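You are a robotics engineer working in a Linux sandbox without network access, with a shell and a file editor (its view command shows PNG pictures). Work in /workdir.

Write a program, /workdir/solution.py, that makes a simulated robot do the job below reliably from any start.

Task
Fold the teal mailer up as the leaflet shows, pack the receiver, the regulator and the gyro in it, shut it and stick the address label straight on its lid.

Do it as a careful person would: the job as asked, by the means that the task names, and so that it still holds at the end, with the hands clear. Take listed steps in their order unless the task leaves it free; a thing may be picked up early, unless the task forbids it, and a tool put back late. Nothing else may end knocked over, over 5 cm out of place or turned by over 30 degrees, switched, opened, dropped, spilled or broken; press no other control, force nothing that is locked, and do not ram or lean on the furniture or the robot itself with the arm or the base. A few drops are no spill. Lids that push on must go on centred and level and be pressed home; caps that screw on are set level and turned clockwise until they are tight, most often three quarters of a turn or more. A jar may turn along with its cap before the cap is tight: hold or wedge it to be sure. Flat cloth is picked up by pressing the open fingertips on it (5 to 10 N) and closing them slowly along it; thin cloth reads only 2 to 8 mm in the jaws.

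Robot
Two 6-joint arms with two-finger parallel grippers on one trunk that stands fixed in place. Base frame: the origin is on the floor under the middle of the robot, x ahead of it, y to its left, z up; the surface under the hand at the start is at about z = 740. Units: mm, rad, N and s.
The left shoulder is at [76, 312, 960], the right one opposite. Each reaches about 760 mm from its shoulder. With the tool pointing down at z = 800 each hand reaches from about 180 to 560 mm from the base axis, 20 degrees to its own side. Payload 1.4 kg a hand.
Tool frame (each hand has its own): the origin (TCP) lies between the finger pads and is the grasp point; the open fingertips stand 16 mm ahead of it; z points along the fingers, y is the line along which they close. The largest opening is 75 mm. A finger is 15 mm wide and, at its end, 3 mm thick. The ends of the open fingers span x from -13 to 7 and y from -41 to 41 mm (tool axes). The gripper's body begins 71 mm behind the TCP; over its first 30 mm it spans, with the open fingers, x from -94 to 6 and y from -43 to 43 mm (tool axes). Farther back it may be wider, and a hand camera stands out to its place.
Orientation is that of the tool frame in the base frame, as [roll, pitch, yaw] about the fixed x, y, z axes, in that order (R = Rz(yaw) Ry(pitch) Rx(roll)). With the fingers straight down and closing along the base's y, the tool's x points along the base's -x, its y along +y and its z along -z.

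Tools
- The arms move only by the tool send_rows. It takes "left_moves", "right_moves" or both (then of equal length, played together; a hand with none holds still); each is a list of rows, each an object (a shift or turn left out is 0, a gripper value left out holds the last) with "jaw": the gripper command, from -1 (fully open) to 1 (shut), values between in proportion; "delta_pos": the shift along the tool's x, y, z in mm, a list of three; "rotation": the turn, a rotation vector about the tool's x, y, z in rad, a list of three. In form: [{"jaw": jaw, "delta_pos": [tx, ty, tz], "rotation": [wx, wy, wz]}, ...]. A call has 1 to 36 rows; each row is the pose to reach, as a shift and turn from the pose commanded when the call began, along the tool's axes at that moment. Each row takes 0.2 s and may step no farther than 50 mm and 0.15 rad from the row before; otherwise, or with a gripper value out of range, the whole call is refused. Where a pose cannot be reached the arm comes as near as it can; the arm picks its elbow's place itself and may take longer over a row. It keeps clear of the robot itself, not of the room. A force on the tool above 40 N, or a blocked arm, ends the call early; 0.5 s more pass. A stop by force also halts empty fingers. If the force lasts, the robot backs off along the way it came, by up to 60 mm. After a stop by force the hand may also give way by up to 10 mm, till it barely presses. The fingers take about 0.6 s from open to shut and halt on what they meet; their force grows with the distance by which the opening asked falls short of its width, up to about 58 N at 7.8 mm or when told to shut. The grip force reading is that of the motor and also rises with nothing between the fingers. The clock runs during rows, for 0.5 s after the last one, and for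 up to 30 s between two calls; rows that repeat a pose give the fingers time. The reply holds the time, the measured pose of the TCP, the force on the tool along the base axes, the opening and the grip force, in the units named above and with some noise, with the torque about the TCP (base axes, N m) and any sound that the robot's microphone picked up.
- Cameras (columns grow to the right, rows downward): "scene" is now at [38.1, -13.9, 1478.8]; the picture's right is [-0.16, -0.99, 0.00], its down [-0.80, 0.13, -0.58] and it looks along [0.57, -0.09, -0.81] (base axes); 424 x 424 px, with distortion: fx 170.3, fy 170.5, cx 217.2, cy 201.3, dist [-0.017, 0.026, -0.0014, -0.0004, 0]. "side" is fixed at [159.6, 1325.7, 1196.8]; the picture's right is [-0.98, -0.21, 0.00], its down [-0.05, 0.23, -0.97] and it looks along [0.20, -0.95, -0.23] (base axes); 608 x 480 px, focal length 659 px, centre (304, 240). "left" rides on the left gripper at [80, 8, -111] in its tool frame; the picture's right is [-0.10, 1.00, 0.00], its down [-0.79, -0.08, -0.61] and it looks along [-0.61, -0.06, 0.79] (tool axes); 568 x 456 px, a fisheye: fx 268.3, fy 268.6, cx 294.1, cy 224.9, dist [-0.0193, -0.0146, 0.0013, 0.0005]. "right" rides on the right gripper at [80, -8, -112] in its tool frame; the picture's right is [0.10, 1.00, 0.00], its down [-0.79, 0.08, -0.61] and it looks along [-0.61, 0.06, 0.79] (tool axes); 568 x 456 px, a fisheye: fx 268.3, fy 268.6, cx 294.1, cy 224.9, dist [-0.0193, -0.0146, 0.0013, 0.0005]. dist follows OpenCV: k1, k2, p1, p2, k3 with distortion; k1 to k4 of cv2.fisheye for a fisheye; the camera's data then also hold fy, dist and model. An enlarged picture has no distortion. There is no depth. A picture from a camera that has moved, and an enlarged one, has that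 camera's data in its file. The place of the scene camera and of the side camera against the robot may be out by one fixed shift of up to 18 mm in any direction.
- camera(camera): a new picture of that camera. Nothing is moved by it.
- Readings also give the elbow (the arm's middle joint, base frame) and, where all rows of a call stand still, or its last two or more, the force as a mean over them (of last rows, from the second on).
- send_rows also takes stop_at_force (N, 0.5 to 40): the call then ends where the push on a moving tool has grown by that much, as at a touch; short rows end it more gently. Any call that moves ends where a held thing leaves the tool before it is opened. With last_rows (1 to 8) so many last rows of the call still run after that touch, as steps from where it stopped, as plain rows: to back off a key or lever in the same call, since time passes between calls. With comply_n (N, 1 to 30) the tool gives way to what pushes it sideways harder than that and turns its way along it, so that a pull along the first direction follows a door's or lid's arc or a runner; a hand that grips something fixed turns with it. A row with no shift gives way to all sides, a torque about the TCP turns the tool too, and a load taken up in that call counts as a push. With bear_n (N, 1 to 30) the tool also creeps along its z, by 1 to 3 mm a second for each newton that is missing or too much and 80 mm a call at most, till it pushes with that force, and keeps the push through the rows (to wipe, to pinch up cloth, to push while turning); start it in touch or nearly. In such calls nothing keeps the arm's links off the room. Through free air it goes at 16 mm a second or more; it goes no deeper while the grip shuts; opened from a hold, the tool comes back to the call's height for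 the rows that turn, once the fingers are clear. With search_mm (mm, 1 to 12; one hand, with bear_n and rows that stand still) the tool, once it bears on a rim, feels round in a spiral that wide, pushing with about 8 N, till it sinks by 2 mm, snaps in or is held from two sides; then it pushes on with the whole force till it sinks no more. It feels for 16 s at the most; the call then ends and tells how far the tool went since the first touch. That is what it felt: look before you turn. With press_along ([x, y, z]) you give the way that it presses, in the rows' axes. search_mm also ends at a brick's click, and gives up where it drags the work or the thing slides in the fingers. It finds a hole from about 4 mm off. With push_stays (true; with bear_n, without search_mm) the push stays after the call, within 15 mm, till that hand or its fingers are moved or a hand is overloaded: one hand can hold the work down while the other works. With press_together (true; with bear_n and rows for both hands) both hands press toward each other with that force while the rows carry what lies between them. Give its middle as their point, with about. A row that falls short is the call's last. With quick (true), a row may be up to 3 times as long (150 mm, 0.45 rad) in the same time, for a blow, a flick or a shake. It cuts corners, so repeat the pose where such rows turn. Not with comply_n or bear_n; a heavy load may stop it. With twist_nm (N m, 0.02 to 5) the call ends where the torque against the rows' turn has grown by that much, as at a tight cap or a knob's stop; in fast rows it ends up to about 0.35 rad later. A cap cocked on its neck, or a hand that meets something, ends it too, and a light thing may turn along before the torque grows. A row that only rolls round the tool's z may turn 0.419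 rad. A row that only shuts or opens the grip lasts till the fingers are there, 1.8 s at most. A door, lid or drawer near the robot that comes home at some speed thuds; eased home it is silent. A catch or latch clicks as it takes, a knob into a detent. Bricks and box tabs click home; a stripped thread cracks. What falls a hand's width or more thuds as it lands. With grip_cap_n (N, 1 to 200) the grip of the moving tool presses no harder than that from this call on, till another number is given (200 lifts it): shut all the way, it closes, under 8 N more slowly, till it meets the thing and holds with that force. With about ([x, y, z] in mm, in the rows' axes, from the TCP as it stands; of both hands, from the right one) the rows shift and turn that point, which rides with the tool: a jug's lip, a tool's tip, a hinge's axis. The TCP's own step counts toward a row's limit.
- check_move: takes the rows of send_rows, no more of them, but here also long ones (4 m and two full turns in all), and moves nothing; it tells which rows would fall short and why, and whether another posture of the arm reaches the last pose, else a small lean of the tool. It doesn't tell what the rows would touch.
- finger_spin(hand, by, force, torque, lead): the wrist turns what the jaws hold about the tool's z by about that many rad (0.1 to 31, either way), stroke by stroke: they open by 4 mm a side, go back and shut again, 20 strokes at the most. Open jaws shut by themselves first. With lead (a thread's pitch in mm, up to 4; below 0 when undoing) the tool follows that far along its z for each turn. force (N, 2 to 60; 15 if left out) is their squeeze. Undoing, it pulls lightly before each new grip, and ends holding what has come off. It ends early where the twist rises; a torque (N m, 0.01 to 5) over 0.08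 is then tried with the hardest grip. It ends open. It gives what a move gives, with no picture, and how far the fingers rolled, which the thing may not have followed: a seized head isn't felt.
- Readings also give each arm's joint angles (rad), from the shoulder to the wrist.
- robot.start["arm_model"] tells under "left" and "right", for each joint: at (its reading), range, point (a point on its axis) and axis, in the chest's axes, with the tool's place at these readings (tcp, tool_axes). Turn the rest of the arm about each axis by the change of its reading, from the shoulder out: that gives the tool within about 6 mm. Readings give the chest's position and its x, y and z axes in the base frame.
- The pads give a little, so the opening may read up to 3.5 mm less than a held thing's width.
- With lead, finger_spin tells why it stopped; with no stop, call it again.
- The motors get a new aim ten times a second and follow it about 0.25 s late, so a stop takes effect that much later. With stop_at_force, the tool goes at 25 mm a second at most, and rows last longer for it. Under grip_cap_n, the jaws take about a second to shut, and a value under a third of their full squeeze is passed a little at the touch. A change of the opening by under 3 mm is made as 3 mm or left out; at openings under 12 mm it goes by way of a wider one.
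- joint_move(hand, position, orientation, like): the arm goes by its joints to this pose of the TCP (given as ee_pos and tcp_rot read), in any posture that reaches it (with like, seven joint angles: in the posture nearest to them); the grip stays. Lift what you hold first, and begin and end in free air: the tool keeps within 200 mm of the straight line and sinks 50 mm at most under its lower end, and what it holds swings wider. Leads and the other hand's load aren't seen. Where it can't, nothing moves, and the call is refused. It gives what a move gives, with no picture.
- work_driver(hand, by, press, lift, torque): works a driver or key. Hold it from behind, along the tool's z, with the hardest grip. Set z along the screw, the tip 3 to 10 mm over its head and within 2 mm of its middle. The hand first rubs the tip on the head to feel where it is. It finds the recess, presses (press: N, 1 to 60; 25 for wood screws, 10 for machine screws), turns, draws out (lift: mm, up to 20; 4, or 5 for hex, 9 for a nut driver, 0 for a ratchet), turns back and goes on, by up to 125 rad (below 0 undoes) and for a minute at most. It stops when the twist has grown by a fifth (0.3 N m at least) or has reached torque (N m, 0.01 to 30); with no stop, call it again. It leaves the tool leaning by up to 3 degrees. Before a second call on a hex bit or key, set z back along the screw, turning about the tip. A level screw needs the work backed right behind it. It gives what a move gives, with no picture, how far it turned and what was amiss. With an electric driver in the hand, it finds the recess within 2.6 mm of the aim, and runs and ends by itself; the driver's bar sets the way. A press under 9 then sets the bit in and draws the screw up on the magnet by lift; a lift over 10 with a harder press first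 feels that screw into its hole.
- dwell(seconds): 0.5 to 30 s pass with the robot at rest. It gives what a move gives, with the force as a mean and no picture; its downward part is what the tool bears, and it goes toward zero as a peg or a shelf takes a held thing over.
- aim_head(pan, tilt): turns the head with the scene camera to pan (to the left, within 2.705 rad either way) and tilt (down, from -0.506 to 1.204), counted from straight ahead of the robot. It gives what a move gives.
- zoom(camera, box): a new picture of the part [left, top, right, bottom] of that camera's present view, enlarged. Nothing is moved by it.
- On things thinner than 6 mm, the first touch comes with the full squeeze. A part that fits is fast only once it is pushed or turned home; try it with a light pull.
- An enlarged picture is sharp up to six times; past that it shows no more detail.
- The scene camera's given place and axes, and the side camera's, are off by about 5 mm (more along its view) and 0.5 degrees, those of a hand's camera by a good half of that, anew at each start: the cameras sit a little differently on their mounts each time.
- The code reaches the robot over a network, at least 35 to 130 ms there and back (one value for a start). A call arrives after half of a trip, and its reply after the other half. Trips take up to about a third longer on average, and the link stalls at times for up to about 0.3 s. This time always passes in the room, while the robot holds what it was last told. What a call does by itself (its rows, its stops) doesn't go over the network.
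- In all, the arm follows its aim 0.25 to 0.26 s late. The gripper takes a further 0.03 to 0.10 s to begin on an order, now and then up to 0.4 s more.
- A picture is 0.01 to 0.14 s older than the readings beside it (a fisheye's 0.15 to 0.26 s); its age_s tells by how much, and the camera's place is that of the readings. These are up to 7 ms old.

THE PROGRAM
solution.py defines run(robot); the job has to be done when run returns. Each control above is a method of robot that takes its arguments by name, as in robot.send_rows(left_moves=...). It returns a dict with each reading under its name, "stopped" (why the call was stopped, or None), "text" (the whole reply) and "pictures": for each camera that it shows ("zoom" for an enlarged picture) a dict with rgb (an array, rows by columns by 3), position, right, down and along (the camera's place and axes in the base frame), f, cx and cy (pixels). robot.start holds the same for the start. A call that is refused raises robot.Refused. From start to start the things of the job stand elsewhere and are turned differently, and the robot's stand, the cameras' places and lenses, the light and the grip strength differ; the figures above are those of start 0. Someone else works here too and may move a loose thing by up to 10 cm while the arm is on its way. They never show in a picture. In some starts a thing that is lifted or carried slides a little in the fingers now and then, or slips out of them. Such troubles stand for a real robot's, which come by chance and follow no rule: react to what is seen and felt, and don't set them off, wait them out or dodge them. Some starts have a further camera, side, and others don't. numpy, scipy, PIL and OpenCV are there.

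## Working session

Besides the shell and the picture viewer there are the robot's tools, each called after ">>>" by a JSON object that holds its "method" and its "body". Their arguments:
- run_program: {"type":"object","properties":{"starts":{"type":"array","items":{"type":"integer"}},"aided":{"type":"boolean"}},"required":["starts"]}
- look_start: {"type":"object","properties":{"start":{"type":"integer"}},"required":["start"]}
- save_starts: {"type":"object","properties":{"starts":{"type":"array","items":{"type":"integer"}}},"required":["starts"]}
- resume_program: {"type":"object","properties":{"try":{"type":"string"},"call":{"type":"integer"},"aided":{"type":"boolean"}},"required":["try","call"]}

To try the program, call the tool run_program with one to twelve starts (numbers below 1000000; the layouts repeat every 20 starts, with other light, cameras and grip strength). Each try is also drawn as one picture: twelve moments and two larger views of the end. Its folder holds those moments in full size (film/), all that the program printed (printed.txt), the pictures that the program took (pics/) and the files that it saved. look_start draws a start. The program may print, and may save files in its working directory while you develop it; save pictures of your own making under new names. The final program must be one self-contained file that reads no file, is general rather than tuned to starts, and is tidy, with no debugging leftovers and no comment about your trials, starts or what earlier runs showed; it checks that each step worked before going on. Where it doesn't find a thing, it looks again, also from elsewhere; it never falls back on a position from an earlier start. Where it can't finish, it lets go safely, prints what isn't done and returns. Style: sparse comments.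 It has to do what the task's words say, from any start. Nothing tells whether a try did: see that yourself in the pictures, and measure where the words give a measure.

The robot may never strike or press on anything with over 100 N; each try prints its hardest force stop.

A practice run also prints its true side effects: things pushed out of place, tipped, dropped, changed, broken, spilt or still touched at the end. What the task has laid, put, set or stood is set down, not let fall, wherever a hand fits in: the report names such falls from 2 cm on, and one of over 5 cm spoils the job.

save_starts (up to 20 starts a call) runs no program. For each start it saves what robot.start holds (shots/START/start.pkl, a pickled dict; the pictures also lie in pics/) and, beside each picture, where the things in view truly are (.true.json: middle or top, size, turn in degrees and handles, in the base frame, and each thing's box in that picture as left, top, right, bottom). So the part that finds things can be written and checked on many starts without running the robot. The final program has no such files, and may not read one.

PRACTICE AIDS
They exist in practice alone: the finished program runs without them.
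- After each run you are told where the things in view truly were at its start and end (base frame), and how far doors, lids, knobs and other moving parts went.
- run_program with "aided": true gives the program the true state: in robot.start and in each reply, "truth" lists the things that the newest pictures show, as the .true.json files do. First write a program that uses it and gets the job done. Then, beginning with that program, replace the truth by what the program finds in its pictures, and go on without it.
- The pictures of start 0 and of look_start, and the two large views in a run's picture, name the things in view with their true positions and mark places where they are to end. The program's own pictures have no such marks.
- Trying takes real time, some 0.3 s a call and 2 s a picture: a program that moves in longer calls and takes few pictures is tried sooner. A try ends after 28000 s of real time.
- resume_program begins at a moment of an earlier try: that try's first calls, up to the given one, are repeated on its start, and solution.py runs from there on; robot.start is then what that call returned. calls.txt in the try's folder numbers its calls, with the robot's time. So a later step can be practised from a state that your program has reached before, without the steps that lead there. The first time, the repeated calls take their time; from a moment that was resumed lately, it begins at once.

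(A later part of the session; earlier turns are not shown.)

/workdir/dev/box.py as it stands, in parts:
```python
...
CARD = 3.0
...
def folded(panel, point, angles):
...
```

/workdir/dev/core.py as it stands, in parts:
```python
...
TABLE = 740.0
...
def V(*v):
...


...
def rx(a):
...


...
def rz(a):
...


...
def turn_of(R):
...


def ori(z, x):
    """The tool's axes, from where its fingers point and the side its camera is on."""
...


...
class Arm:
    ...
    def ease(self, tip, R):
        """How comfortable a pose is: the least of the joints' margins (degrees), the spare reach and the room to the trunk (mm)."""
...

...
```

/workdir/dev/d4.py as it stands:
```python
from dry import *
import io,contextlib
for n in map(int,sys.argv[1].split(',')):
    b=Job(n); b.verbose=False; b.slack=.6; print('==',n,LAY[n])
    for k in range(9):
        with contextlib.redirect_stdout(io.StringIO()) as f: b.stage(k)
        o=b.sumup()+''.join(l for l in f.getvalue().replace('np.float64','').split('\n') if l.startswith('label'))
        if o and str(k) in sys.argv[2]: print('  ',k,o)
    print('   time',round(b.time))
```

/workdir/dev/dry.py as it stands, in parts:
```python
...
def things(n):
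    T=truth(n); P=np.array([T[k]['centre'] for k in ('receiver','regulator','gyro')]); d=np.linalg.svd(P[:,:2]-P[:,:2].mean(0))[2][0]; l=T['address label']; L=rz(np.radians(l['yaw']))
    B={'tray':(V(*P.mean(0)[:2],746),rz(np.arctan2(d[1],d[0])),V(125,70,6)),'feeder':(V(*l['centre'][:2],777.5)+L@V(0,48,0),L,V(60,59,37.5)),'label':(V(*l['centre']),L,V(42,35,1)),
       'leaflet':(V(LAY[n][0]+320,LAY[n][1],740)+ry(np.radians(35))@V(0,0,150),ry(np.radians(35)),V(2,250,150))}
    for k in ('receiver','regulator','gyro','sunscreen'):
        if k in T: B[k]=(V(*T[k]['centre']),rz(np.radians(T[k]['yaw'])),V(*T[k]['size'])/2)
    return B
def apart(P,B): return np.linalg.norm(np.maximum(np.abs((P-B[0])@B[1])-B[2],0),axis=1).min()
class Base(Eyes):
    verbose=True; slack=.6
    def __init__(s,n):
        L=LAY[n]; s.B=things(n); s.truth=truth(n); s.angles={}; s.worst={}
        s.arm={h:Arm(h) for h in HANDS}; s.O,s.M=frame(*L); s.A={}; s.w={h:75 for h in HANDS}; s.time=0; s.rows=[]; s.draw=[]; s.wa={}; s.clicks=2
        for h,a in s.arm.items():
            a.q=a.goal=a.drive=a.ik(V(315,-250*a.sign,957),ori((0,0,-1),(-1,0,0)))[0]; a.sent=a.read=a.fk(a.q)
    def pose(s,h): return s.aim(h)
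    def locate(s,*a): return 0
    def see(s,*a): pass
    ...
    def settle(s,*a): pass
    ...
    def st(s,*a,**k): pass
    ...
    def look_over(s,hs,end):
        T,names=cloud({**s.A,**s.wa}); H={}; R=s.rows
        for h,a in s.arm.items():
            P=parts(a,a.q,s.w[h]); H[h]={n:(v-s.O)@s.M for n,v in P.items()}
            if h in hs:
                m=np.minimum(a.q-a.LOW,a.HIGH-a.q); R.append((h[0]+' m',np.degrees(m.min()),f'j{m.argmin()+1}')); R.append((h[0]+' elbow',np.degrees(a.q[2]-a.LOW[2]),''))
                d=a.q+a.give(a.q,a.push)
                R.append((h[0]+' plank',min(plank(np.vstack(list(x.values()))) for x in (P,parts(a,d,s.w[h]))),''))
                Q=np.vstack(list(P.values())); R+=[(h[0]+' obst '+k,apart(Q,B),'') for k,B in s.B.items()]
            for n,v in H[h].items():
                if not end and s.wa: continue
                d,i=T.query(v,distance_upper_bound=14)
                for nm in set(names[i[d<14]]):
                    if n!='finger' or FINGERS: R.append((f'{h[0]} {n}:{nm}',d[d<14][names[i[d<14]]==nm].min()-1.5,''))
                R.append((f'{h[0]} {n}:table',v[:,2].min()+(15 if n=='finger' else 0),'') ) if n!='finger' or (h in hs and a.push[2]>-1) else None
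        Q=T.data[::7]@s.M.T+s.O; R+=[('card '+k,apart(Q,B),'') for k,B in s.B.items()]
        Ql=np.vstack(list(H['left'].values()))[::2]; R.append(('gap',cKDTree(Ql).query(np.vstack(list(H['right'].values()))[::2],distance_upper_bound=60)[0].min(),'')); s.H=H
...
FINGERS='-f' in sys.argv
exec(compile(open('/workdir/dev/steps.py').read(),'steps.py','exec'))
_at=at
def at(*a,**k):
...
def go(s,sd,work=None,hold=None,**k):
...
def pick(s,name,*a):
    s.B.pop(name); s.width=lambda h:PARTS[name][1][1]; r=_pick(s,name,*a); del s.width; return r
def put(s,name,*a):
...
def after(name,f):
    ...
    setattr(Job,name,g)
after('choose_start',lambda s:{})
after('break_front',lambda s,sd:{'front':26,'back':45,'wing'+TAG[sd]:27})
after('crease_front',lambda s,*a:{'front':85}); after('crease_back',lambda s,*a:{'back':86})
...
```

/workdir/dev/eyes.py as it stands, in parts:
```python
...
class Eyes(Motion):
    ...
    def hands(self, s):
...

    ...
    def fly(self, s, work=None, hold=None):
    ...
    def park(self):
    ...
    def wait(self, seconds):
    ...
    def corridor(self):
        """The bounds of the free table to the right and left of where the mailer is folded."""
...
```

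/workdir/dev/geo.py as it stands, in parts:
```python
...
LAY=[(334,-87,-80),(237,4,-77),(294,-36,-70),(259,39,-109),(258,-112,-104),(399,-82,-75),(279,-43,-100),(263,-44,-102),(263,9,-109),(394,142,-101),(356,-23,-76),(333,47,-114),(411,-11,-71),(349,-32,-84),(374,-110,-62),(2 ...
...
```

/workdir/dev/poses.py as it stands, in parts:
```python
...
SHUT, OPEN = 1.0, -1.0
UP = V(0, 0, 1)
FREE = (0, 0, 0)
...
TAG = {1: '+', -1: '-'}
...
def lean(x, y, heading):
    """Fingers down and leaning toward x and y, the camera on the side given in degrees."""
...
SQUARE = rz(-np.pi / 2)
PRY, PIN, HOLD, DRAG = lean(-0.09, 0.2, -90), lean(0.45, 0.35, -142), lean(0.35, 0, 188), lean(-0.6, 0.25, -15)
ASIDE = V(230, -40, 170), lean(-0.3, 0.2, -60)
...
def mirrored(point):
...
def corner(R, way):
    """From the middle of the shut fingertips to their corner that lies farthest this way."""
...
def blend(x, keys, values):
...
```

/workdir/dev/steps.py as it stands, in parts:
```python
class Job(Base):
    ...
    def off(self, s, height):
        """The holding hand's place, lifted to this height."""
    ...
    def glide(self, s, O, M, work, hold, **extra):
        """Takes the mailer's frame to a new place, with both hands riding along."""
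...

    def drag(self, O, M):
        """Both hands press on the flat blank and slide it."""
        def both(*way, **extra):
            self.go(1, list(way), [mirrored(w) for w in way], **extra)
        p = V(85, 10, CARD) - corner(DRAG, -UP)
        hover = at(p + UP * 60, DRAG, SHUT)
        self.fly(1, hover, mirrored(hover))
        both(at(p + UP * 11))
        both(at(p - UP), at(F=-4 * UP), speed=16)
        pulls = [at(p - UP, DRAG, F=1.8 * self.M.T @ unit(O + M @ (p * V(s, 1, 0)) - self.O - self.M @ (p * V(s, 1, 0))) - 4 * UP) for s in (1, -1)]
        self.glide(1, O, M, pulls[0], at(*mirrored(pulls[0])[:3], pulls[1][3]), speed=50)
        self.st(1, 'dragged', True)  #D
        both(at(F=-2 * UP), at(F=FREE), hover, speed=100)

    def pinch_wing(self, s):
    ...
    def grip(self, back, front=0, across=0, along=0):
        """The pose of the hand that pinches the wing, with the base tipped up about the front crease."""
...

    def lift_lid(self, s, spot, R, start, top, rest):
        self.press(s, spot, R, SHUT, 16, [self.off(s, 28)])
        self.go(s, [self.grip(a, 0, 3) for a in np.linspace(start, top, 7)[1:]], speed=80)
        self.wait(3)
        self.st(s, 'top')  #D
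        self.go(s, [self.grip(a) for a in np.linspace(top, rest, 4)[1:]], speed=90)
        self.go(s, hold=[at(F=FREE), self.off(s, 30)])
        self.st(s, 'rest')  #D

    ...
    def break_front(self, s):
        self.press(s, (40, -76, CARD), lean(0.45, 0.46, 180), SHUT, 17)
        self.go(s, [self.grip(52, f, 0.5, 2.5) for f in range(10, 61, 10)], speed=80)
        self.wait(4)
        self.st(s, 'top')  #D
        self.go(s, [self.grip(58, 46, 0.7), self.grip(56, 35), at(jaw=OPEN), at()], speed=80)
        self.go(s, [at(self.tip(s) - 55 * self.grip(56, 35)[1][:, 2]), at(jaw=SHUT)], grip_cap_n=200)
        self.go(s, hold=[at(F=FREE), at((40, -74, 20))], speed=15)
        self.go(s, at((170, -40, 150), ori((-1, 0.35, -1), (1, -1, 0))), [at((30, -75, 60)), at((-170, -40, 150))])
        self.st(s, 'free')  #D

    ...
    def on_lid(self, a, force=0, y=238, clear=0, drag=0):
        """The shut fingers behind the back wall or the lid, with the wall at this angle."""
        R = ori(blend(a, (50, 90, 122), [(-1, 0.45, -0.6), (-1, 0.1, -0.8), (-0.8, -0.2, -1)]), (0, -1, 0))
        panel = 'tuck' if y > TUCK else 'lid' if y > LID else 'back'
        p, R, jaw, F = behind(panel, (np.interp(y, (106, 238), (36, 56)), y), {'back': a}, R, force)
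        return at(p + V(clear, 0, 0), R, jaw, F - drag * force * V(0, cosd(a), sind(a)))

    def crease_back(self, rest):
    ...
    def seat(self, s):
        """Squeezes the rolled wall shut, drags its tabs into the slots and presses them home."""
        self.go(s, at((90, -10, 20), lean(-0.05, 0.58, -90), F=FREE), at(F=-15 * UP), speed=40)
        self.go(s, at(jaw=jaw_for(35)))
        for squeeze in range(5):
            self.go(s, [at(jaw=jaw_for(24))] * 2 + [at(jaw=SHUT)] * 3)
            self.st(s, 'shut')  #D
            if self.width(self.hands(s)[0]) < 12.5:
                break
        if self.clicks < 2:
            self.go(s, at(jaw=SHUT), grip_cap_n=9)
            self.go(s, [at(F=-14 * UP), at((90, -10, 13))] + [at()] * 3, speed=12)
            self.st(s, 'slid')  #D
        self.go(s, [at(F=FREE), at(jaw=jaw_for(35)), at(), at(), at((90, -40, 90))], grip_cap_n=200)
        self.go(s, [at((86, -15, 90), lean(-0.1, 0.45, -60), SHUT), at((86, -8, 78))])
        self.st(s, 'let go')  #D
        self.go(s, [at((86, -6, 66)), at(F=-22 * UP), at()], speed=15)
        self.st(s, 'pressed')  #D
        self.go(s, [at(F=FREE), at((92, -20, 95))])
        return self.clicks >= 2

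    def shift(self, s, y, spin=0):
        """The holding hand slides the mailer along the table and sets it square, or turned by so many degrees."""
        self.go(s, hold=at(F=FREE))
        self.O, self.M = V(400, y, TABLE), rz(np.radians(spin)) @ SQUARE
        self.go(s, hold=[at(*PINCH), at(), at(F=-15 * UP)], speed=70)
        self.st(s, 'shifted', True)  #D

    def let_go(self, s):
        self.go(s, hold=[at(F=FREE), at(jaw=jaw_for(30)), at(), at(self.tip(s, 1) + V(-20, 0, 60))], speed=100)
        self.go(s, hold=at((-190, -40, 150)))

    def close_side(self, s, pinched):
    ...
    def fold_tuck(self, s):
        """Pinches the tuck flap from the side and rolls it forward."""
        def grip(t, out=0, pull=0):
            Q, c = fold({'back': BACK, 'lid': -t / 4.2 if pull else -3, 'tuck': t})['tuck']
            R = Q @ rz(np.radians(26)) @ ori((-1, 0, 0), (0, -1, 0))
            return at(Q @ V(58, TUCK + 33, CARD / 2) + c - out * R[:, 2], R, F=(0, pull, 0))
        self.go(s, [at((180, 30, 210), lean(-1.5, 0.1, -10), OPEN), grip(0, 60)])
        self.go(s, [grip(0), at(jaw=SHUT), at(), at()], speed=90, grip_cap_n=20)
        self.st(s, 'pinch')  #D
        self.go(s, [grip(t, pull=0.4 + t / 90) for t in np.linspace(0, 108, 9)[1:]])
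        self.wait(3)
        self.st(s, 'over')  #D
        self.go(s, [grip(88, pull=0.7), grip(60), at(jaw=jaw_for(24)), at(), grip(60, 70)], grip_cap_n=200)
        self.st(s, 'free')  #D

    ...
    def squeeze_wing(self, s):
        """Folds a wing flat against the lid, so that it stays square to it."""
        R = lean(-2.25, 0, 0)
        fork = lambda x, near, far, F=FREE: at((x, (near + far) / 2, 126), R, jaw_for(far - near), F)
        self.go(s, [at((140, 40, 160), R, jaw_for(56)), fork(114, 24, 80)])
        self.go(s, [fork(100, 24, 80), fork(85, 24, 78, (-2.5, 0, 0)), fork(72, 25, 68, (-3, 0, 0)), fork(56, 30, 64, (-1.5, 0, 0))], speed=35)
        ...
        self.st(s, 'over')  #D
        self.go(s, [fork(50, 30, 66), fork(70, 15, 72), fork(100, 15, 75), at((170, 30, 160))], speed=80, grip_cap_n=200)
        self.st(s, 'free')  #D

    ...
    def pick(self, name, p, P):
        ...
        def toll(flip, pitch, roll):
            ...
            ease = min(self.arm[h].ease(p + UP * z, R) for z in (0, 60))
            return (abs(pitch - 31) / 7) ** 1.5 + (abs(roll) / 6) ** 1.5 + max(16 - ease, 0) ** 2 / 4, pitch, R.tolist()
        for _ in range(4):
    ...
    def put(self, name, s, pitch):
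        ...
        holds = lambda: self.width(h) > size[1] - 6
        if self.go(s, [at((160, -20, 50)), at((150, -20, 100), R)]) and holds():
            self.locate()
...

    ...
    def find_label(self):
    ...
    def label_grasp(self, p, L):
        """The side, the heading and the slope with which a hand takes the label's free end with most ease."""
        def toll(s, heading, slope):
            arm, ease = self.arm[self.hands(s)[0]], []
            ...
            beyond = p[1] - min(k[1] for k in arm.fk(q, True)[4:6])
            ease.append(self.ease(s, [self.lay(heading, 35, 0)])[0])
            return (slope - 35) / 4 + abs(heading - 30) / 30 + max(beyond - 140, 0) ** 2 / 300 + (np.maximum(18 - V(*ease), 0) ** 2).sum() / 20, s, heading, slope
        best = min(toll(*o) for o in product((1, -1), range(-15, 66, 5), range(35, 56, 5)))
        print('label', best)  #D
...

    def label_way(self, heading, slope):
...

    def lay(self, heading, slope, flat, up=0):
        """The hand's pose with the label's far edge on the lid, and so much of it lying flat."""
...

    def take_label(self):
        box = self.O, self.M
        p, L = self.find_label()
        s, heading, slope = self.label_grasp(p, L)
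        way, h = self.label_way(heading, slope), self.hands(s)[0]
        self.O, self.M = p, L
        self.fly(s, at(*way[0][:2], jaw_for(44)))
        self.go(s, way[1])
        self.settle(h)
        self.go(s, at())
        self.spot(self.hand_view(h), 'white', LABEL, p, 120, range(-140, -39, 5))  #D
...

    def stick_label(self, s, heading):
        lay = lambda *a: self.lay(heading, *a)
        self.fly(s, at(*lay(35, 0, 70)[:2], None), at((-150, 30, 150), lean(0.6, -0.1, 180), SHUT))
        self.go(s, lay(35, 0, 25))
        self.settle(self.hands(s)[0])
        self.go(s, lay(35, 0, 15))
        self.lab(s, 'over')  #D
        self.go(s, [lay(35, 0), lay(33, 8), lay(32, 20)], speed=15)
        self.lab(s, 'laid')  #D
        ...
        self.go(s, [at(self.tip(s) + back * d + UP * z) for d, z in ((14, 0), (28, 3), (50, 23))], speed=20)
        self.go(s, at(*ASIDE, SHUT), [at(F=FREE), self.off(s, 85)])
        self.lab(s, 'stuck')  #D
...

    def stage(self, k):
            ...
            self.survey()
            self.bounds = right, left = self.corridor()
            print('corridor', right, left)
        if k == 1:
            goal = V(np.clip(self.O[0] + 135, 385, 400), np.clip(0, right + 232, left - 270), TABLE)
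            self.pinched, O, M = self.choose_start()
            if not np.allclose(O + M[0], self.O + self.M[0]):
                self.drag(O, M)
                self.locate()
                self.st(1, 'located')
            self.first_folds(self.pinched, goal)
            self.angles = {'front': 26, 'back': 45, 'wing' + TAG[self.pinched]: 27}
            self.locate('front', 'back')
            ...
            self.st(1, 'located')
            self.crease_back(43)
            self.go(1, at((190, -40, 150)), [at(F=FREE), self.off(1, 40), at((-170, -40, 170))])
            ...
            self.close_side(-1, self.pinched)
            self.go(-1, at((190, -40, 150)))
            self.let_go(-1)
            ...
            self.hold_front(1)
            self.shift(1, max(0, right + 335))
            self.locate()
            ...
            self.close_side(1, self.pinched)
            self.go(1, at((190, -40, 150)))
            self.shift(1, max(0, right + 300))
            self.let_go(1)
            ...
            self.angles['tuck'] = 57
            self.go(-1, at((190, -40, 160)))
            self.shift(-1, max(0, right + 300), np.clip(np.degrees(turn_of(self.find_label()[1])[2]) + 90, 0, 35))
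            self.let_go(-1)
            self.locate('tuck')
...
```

View /workdir/pics/a.png

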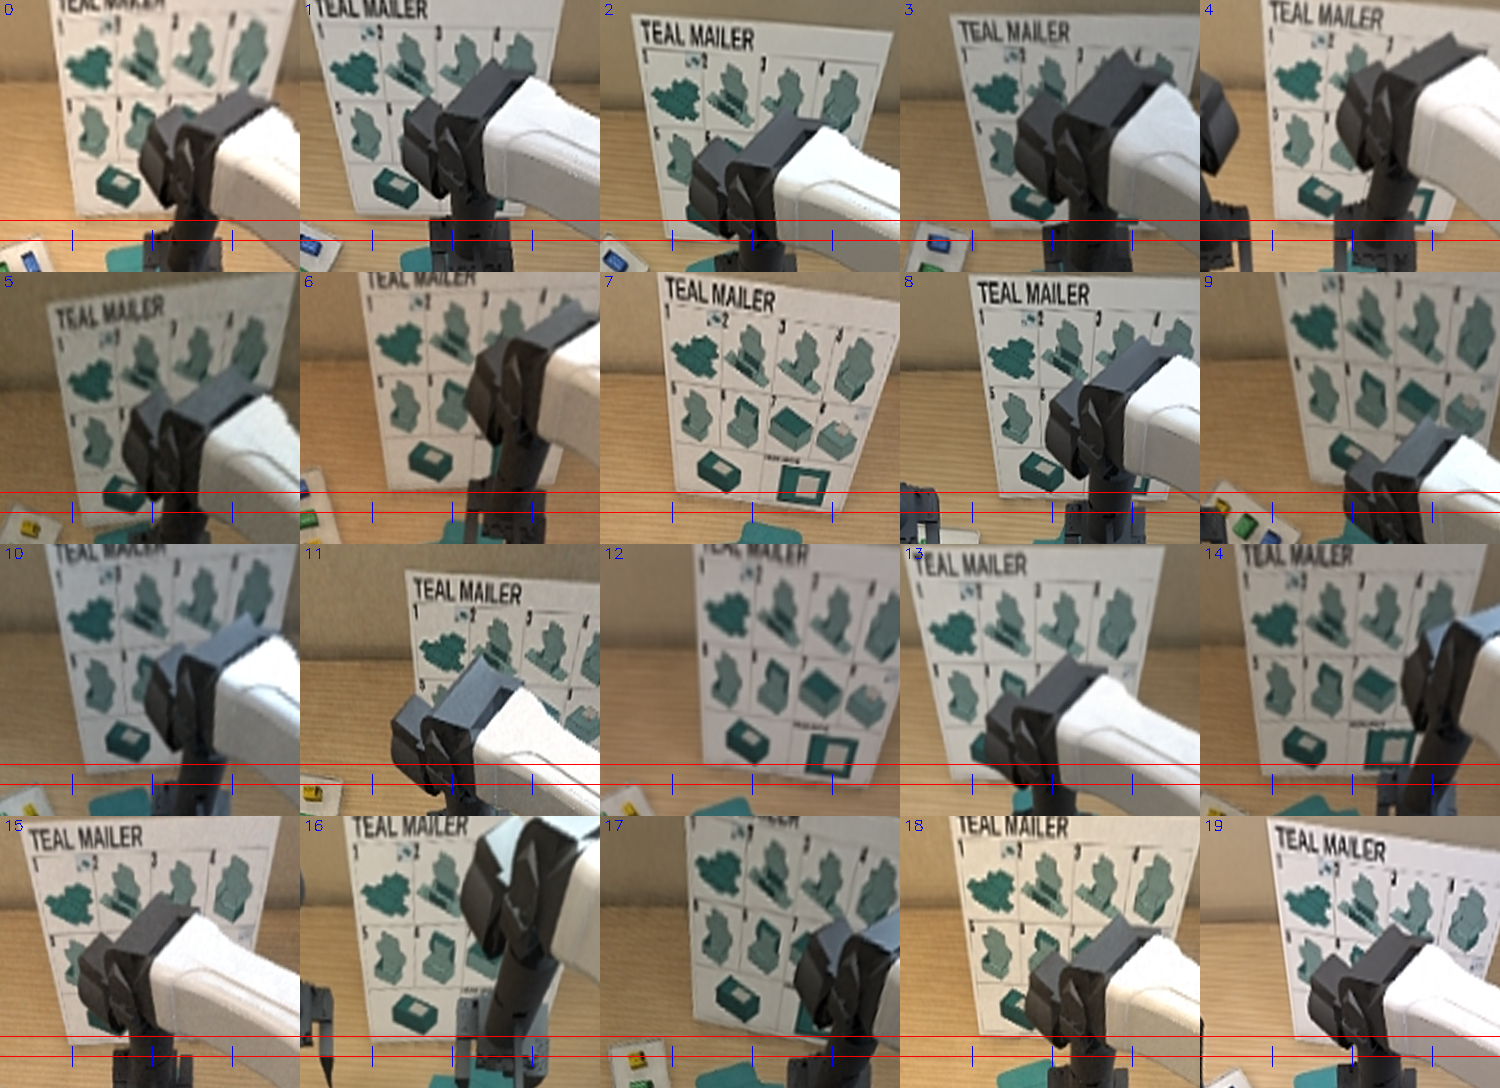

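```bash
cd /workdir/dev; python3 - <<'E'
s=open('steps.py').read()
s=s.replace("R = ori(blend(a, (50, 90, 122), [(-1, 0.45, -0.6), (-1, 0.1, -0.8), (-0.8, -0.2, -1)]), (0, -1, 0))",
"R = ori(blend(a, (36, 60, 90, 122), [(-1, 0.75, -0.45), (-1, 0.4, -0.63), (-1, 0.1, -0.8), (-0.8, -0.2, -1)]), (0, -1, 0))")
s=s.replace('''    def shift(self, s, y, spin=0):
        """The holding hand slides the mailer along the table and sets it square, or turned by so many degrees."""
        self.go(s, hold=at(F=FREE))
        self.O, self.M = V(400, y, TABLE), rz(np.radians(spin)) @ SQUARE''','''    def shift(self, s, y):
        """The holding hand slides the mailer along the table and sets it square."""
        self.go(s, hold=at(F=FREE))
        self.O, self.M = V(self.depth, y, TABLE), SQUARE''')
s=s.replace("        self.go(s, hold=at((-190, -40, 150)))\n","        self.go(s, hold=mirrored(at(*ASIDE, SHUT)))\n")
s=s.replace("""            self.go(-1, at((190, -40, 160)))
            self.shift(-1, max(0, right + 300), np.clip(np.degrees(turn_of(self.find_label()[1])[2]) + 90, 0, 35))
""","""            self.fly(-1, at(*ASIDE, SHUT))
""")
s=s.replace("self.go(-1, at((190, -40, 150)))","self.go(-1, at(*ASIDE))").replace("            self.go(1, at((190, -40, 150)))\n            self.shift","            self.go(1, at(*ASIDE))\n            self.shift")
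s=s.replace('''    def drag(self, O, M):
        """Both hands press on the flat blank and slide it."""''','''    def drag(self, O, M, spot):
        """Both hands press on the mailer and slide it."""''').replace("p = V(85, 10, CARD) - corner(DRAG, -UP)","p = V(*spot) - corner(DRAG, -UP)").replace("self.drag(O, M)\n","self.drag(O, M, (85, 10, CARD))\n")
s=s.replace("            self.bounds = right, left = self.corridor()\n            print('corridor', right, left)","""            self.bounds = right, left = self.corridor()
            ahead = self.taken[(np.abs(self.taken[:, 1] - self.O[1]) < 90) & (self.taken[:, 0] > self.O[0]), 0].min(initial=800)
            self.depth = np.clip(ahead - 215, 370, 400)
            print('corridor', right, left, ahead, self.depth)""")
s=s.replace("goal = V(np.clip(self.O[0] + 135, 385, 400),","goal = V(max(self.depth, 380),")
s=s.replace("self.fly(s, at(*lay(35, 0, 70)[:2], None)","self.fly(s, at(*lay(35, 0, 35)[:2], None)")
s=s.replace('''        """The side, the heading and the slope with which a hand takes the label's free end with most ease."""
        def toll(s, heading, slope):''','''        """The side, heading and slope with which a hand best takes the label's free end, and the turn that the box then needs."""
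        def toll(s, heading, slope):''')
s=s.replace("""            ease.append(self.ease(s, [self.lay(heading, 35, 0)])[0])
            return (slope - 35) / 4 + abs(heading - 30) / 30 + max(beyond - 140, 0) ** 2 / 300 + (np.maximum(18 - V(*ease), 0) ** 2).sum() / 20, s, heading, slope
""","""            spin = s * (30 - heading) * (heading < 20)
            return ((slope - 35) / 4 + abs(heading - 30) / 30 + (spin != 0) + max(beyond - 140, 0) ** 2 / 300
                    + (np.maximum(18 - V(*ease), 0) ** 2).sum() / 20, s, heading, slope, spin)
""")
s=s.replace("""        box = self.O, self.M
        p, L = self.find_label()
        s, heading, slope = self.label_grasp(p, L)
        way, h""","""        p, L = self.find_label()
        s, heading, slope, spin = self.label_grasp(p, L)
        if spin:
            self.drag(self.O, rz(np.radians(spin)) @ SQUARE, (62, 0, 65))
            self.park()
            self.locate()
        box = self.O, self.M
        way, h""")
open('steps.py','w').write(s)
s=open('dry.py').read()
s=s.replace("V(LAY[n][0]+320,LAY[n][1],740)","V(LAY[n][0]+[365,366,295,335,333,295,358,322,335,365,338,330,320,312,322,327,335,375,345,318][n],LAY[n][1]-20,740)")
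s=s.replace("R+=[(h[0]+' obst '+k,apart(Q,B),'') for k,B in s.B.items()]","R+=[(h[0]+' obst '+k,apart(v,B),n) for k,B in s.B.items() if apart(Q[::20],B)<70 for n,v in P.items() if not(n=='finger' and (k=='label' or k=='tray' and s.picking))]")
s=s.replace("verbose=True; slack=.6","verbose=True; slack=.6; picking=False")
s=s.replace("            for n,v in H[h].items():\n","            for n,v in H[h].items():\n                if s.O[2]>750: continue\n").replace("R+=[('card '+k,apart(Q,B),'') for k,B in s.B.items()]","R+=[('card '+k,apart(Q,B),'') for k,B in s.B.items() if s.O[2]<750]")
s=s.replace("s.B.pop(name); s.width","s.B.pop(name); s.picking=True; s.width").replace("r=_pick(s,name,*a); del s.width","r=_pick(s,name,*a); s.picking=False; del s.width")
s=s.replace("after('choose_start'","""_cb=Job.press
def press(s,*a,**k):
    for w in k.get('work') or []: w.A={}
    return _cb(s,*a,**k)
Job.press=press
after('choose_start'""")
open('dry.py','w').write(s)
E
time (python3 d4.py 18,4,7,15,1 12345678 > /tmp/a.txt &  python3 d4.py 9,2,6,19,17 12345678 > /tmp/b.txt; wait); cat /tmp/a.txt /tmp/b.txt | grep -v time
```

```text
== 18 (311, -14, -72)
   2 r body:wing+=0@crease_back:152
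   3 l body:tuck=4@flatten_wing:197
   6 l m=6j4@fold_tuck:303
   7 l body:lid=5@shut_lid:352
   8 r plank=17@take_label:510 r obst feeder=0finger@stick_label:523 r m=7j6@stick_label:534label ((0.0), 1, 30, 35, 0)
== 4 (258, -112, -104)
   1 l plank=16@break_front:112
   2 r obst leaflet=5body@crease_back:152 r body:wing+=-1@crease_back:152
   4 r body:tuck=4@flatten_wing:197 r plank=13@seat:261
   5 l plank=11@pick:425
   6 l m=3j4@fold_tuck:303
   7 l body:lid=5@shut_lid:352
   8 r plank=10@take_label:514 r obst feeder=6finger@take_label:515 r m=4j3@stick_label:534label ((0.0), 1, 30, 35, 0)
== 7 (263, -44, -102)
   1 r plank=11@lift_lid:91
   2 r obst leaflet=0body@crease_back:152 r body:wing+=0@crease_back:152
   3 l plank=10@seat:261 l body:tuck=4@flatten_wing:197
   4 r plank=8@seat:261
   5 l plank=4@pick:426
   6 l m=2j4@fold_tuck:303
   7 l body:lid=5@shut_lid:352
   8 l plank=5@take_label:517 l obst feeder=2finger@take_label:515 l body:lid=0@stick_label:523 l body:top-=2@stick_label:523 l body:wing-=-1@stick_label:523 l body:inner-=1@stick_label:523 l m=-6j4@stick_label:534 l body:table=9@stick_label:528label ((2.1529682638385457), -1, 65, 35, 0)
== 15 (257, -3, -98)
   1 r plank=16@break_front:112
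   2 r obst leaflet=0body@crease_back:152 r body:wing+=0@crease_back:152
   3 l plank=7@seat:261 l body:tuck=4@flatten_wing:197
   4 r plank=10@seat:261
   5 l m=-22j6@put:437 l wrist:tuck=-1@put:437 l wrist:lid=-0@put:437 l cam:lid=5@put:437
   6 l m=1j4@fold_tuck:303
   7 l body:lid=5@shut_lid:352
   8 l plank=10@take_label:514 l obst feeder=3finger@take_label:515 l body:top-=3@stick_label:523 l m=-5j4@stick_label:534label ((1.0), -1, 60, 35, 0)
== 1 (237, 4, -77)
   2 r obst leaflet=8body@crease_back:152 r body:wing+=0@crease_back:152
   3 l body:tuck=4@flatten_wing:197
   6 l m=4j4@fold_tuck:303
   7 l body:lid=5@shut_lid:352
   8 l plank=10@take_label:514 l obst feeder=5finger@take_label:515 l m=-3j4@stick_label:534label ((0.6666666666666666), -1, 50, 35, 0)
== 9 (394, 142, -101)
   2 r body:wing+=0@crease_back:152
   3 l body:tuck=4@flatten_wing:197
   5 l elbow=24@pick:414
   6 l m=0j6@squeeze_wing:334
   7 l m=10j4@shut_lid:350 l body:lid=5@shut_lid:352
   8 r obst feeder=6finger@take_label:515 r m=3j6@stick_label:534label ((0.0), 1, 30, 35, 0)
== 2 (294, -36, -70)
   1 r plank=16@break_front:112
   2 r obst leaflet=3body@crease_back:152 r body:wing+=0@crease_back:152
   3 l plank=12@seat:261 l body:tuck=4@flatten_wing:197
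   4 r plank=13@seat:261
   6 l m=2j4@fold_tuck:303
   7 l body:lid=5@shut_lid:352
   8 l plank=7@take_label:517 l obst feeder=2finger@take_label:515 l body:lid=1@stick_label:523 l body:outer-=4@stick_label:523 l body:wing-=-0@stick_label:523 l body:top-=2@stick_label:523 l m=-4j4@stick_label:534 l body:table=9@stick_label:528label ((1.2523916643416417), -1, 65, 35, 0)
== 6 (279, -43, -100)
   2 r body:wing+=0@crease_back:152
   3 l body:tuck=4@flatten_wing:197
   4 r obst feeder=11body@raise_side:222
   5 l elbow=24@pick:414
   6 l m=7j4@fold_tuck:303
   7 l body:lid=5@shut_lid:352
   8 r plank=10@take_label:515 r obst feeder=0finger@stick_label:523 r m=2j6@stick_label:534label ((0.6635181047156358), 1, 20, 35, 0)
== 19 (281, 49, -76)
   2 r obst leaflet=7body@crease_back:152 r body:wing+=-1@crease_back:152
   4 r body:tuck=4@flatten_wing:197 r obst feeder=11body@raise_side:222
   6 l m=4j4@fold_tuck:303
   7 l body:lid=5@shut_lid:352
   8 r plank=10@take_label:510 r obst feeder=0finger@stick_label:523 r m=4j6@stick_label:534label ((0.0), 1, 30, 35, 0)
== 17 (348, -40, -73)
   2 r body:wing+=-1@crease_back:152
   4 r body:tuck=4@flatten_wing:197
   6 l m=7j4@fold_tuck:303
   7 l body:lid=5@shut_lid:352
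   8 r plank=17@take_label:514 r obst feeder=6finger@take_label:515 r m=8j3@stick_label:534label ((0.0), 1, 30, 35, 0)
real	2m20.780s
user	4m32.454s
sys	0m0.864s
```

```bash
cd /workdir/dev; python3 - <<'E'
s=open('steps.py').read()
def rep(a,b,n=1):
    global s
    assert s.count(a)>=1,a
    s=s.replace(a,b)
rep("blend(a, (36, 60, 90, 122), [(-1, 0.75, -0.45), (-1, 0.4, -0.63), (-1, 0.1, -0.8), (-0.8, -0.2, -1)])","blend(a, (50, 90, 122), [(-1, 0.48, -0.6), (-1, 0.1, -0.8), (-0.8, -0.2, -1)])")
a=s.index("    def lift_lid(self"); b=s.index("        self.wait(4)\n        self.st(s, 'top')  #D\n        self.go(s, [self.grip(58, 46")
s=s[:a]+'''    def lift_lid(self, s):
        self.press(s, (-70, 0, CARD), HOLD, SHUT, 16, [self.off(s, 28)])
        self.go(s, [self.grip(a, 0, 3) for a in np.linspace(0, 70, 7)[1:]], speed=80)
        self.wait(2)
        self.st(s, 'top')  #D
        self.go(s, [self.grip(a) for a in (60, 50, 40)], speed=90)
        self.go(s, hold=[at(F=FREE), self.off(s, 30)])
        self.st(s, 'rest')  #D

    def first_folds(self, s, O):
        """Breaks the long creases, and on the way carries the blank by its wing to where it is folded."""
        self.pinch_wing(s)
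        self.lift_lid(s)
        self.glide(s, O, SQUARE, self.grip(40), at((-130, -40, 70), HOLD), speed=70)
        self.st(s, 'carried')  #D
        self.angles = {'back': 40, 'wing' + TAG[s]: 55}
        self.locate('back')
        self.st(s, 'located')  #D
        self.break_front(s)

    def break_front(self, s):
        self.press(s, (40, -76, CARD), lean(0.45, 0.46, 180), SHUT, 17, work=self.grip(40))
        self.go(s, [self.grip(a, 0, 3, -np.interp(a, (40, 70), (1, 4))) for a in np.linspace(40, 98, 7)[1:]], speed=80)
        self.wait(3)
        self.st(s, 'upright')  #D
        self.go(s, [self.grip(a) for a in (84, 70, 56)] + [self.grip(54, f, 0.5, 2.5) for f in range(10, 61, 10)], speed=80)
'''+s[b:]
rep("self.crease_back(43)","self.crease_back(52)"); rep("{'front': 26, 'back': 45,","{'front': 26, 'back': 53,")
rep("at((180, 30, 210), lean(-1.5, 0.1, -10), OPEN)","at((180, 30, 200), lean(-1.15, 0.1, -10), OPEN)")
rep("fork(100, 15, 75), at((170, 30, 160))]","fork(100, 15, 75), at((160, 30, 150), lean(-1.5, 0.1, -10))]")
rep("at(), at(), at((90, -40, 90))], grip_cap_n=200)","at(), at(), at((90, -28, 90))], grip_cap_n=200)")
rep("right + 335","right + 340")
rep("max(16 - ease, 0) ** 2 / 4","max(21 - ease, 0) ** 2 / 6")
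rep("if self.go(s, [at((160, -20, 50)), at((150, -20, 100), R)]) and holds():","if self.fly(s, at((165, -15, 60), R)) and self.go(s, at((150, -15, 100))) and holds():")
a=s.index("    def lay(self"); b=s.index("    def take_label")
s=s[:a]+'''    def lay(self, heading):
        """The hand's poses from holding the label over the lid, far end down, to where most of it lies flat."""
        skew = max(heading - 30, 0)
        B, (tip, R, _, _) = rz(np.radians(skew)), self.label_way(heading, 0)[2]
        tip = tip + V(4, -3, 64)
        length = B[:, 1] @ (V(-42, 33, 0) - tip)

        def pose(slope, free, up=0):
            a = np.radians(slope)
            ahead, high = (np.sin(a) / a, (1 - np.cos(a)) / a) if free < length else (np.cos(a), np.sin(a))
            return at(tip + B @ V(0, free * (1 - ahead), free * high + up), B @ rx(-a) @ B.T @ R)
        return [pose(44, length, 32), pose(35, length, 15), pose(35, length), pose(33, length - 8), pose(32, 37)]

'''+s[b:]
rep('''        lay = lambda *a: self.lay(heading, *a)
        self.fly(s, at(*lay(35, 0, 35)[:2], None), at((-150, 30, 150), lean(0.6, -0.1, 180), SHUT))
        self.go(s, lay(35, 0, 25))
        self.settle(self.hands(s)[0])
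        self.go(s, lay(35, 0, 15))
''','''        way = self.lay(heading)
        self.go(s, way[0])
        self.fly(s, hold=at((-150, 30, 150), lean(0.6, -0.1, 180), SHUT))
        self.settle(self.hands(s)[0])
        self.go(s, way[1], speed=60)
''')
rep("self.go(s, [lay(35, 0), lay(33, 8), lay(32, 20)], speed=15)","self.go(s, way[2:], speed=15)")
rep("self.go(s, at(*ASIDE, SHUT), [at(F=FREE), self.off(s, 85)])","self.go(s, at(self.tip(s) + V(40, 0, 25)), [at(F=FREE), self.off(s, 85)])\n        self.fly(s, at(*ASIDE, SHUT))")
open('steps.py','w').write(s)
s=open('dry.py').read()
s=s.replace("{'front':26,'back':45,","{'front':26,'back':53,").replace("    for w in k.get('work') or []: w.A={}\n","    for w in k.get('work') if isinstance(k.get('work'),list) else []: w.A={}\n")
open('dry.py','w').write(s)
E
time (python3 d4.py 18,4,7,15,5 12345678 > /tmp/a.txt &  python3 d4.py 9,2,6,14,11 12345678 > /tmp/b.txt; wait); cat /tmp/a.txt /tmp/b.txt | grep -v time | sed 's/. body:tuck=4@flatten_wing:...//; s/l body:lid=5@shut_lid:...//' | grep -v '^   . *$'
```

```text
== 18 (311, -14, -72)
   6 l m=6j4@fold_tuck:305
   8 r plank=17@take_label:519 r obst feeder=6finger@take_label:524 r m=4j6@stick_label:532label ((0.0), 1, 30, 35, 0)
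== 4 (258, -112, -104)
   1 l plank=16@break_front:111
   2 r m=11j4@crease_back:172
   4  r plank=13@seat:263
   6 l m=3j4@fold_tuck:305
   8 r plank=10@take_label:523 r obst feeder=6finger@take_label:524 r m=-2j3@stick_label:544label ((0.0), 1, 30, 35, 0)
== 7 (263, -44, -102)
   1 r plank=11@lift_lid:91
   3 l plank=10@seat:263 
   4 r plank=8@seat:263
   5 l plank=12@pick:428
   6 l m=2j4@fold_tuck:305
   8 l plank=5@take_label:526 l obst feeder=2finger@take_label:524label ((2.1529682638385457), -1, 65, 35, 0)
== 15 (257, -3, -98)
   1 r plank=16@break_front:111
   3 l plank=7@seat:263 
   4 r plank=10@seat:263
   6 l m=1j4@fold_tuck:305
   8 l plank=10@take_label:523 l obst feeder=3finger@take_label:524label ((1.0), -1, 60, 35, 0)
== 5 (399, -82, -75)
   5 l cam:wing-=-1@put:439 l body:wing-=3@put:439 l m=6j3@pick:416 l elbow=6@pick:416 l cam:lid=1@put:439
   6 l m=7j4@fold_tuck:305
   8 r obst feeder=7finger@take_label:524 r m=1j6@stick_label:532label ((0.3333333333333333), 1, 20, 35, 0)
== 9 (394, 142, -101)
   5 l body:wing-=2@put:439
   6 l m=3j4@fold_tuck:302
   7 l m=10j4@shut_lid:352 
   8 r obst feeder=6finger@take_label:524 r m=0j6@stick_label:532label ((0.0), 1, 30, 35, 0)
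== 2 (294, -36, -70)
   1 r plank=16@break_front:111
   3 l plank=12@seat:263 
   4 r plank=13@seat:263
   6 l m=2j4@fold_tuck:305
   8 l plank=7@take_label:526 l obst feeder=2finger@take_label:524label ((1.2523916643416417), -1, 65, 35, 0)
== 6 (279, -43, -100)
   5 l body:wing-=4@put:439
   6 l m=7j4@fold_tuck:305
   8 r plank=10@take_label:524 r obst feeder=7finger@take_label:524 r m=1j6@stick_label:532label ((0.6635181047156358), 1, 20, 35, 0)
== 14 (374, -110, -62)
   5 l cam:wing-=-0@put:439 l cam:tuck=5@pick:416 l cam:lid=-0@put:439 l body:wing-=1@put:439
   6 l m=7j4@fold_tuck:305
   8 r obst feeder=6finger@take_label:524 r m=3j3@stick_label:544label ((0.0), 1, 30, 35, 0)
== 11 (333, 47, -114)
   5 l cam:wing-=-1@put:439
   6 l m=6j4@fold_tuck:305
   8 r plank=18@take_label:519 r obst feeder=6finger@take_label:524 r m=2j6@stick_label:532label ((0.0), 1, 30, 35, 0)
real	2m7.300s
user	4m11.826s
sys	0m0.690s
```

```bash
cd /workdir; ls; ls dev; wc -l dev/*.py; cat mk
```

```text
__pycache__
dev
dump.py
dump2.py
mk
mont
pics
runs
shots
solution.py
start0
box.py
c1.py
cal.py
core.py
d1.py
d2.py
d3.py
d4.py
devlib.py
dry.py
e.py
e1.py
e2.py
e3.py
e4.py
e5.py
e6.py
eyes.py
geo.py
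lag.py
lay.py
lg.py
lib0.py
mkcal.py
o1.py
o2.py
opt.py
ortho.py
pnp.pkl
pnp.py
poses.py
sight.py
steps.py
steps_old.py
t1.py
t10.py
t11.py
t12.py
t13.py
t14.py
t15.py
t16.py
t17.py
t18.py
t19.py
t2.py
t20.py
t21.py
t22.py
t23.py
t3.py
t4.py
t5.py
t6.py
t7.py
t8.py
t9.py
v1.py
v2.py
v3.py
    51 dev/box.py
    35 dev/c1.py
     1 dev/cal.py
   304 dev/core.py
     8 dev/d1.py
     8 dev/d2.py
     7 dev/d3.py
     9 dev/d4.py
    38 dev/devlib.py
   154 dev/dry.py
     7 dev/e.py
    22 dev/e1.py
    17 dev/e2.py
    39 dev/e3.py
    14 dev/e4.py
    37 dev/e5.py
    26 dev/e6.py
   175 dev/eyes.py
    62 dev/geo.py
    17 dev/lag.py
    23 dev/lay.py
     5 dev/lg.py
    98 dev/lib0.py
    18 dev/mkcal.py
    15 dev/o1.py
     6 dev/o2.py
    61 dev/opt.py
    15 dev/ortho.py
    84 dev/pnp.py
    66 dev/poses.py
   121 dev/sight.py
   639 dev/steps.py
   413 dev/steps_old.py
    13 dev/t1.py
    13 dev/t10.py
    17 dev/t11.py
    12 dev/t12.py
    15 dev/t13.py
     8 dev/t14.py
    14 dev/t15.py
    19 dev/t16.py
    15 dev/t17.py
    12 dev/t18.py
    22 dev/t19.py
    43 dev/t2.py
    28 dev/t20.py
    12 dev/t21.py
    13 dev/t22.py
    14 dev/t23.py
    31 dev/t3.py
    48 dev/t4.py
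    25 dev/t5.py
    17 dev/t6.py
    11 dev/t7.py
    17 dev/t8.py
    15 dev/t9.py
    16 dev/v1.py
    42 dev/v2.py
    13 dev/v3.py
  3100 total
#!/bin/bash
# mk exp.py [run call]
cd /workdir; { cat dev/core.py dev/box.py dev/sight.py dev/poses.py dev/eyes.py; if [ -n "$2" ]; then echo "STATE = '$(base64 -w0 runs/$(printf %03d $2)_*/state$3.pkl)'"; else echo "STATE = None"; fi; cat dev/devlib.py dev/steps.py $1; } > solution.py; python3 -m py_compile solution.py
```

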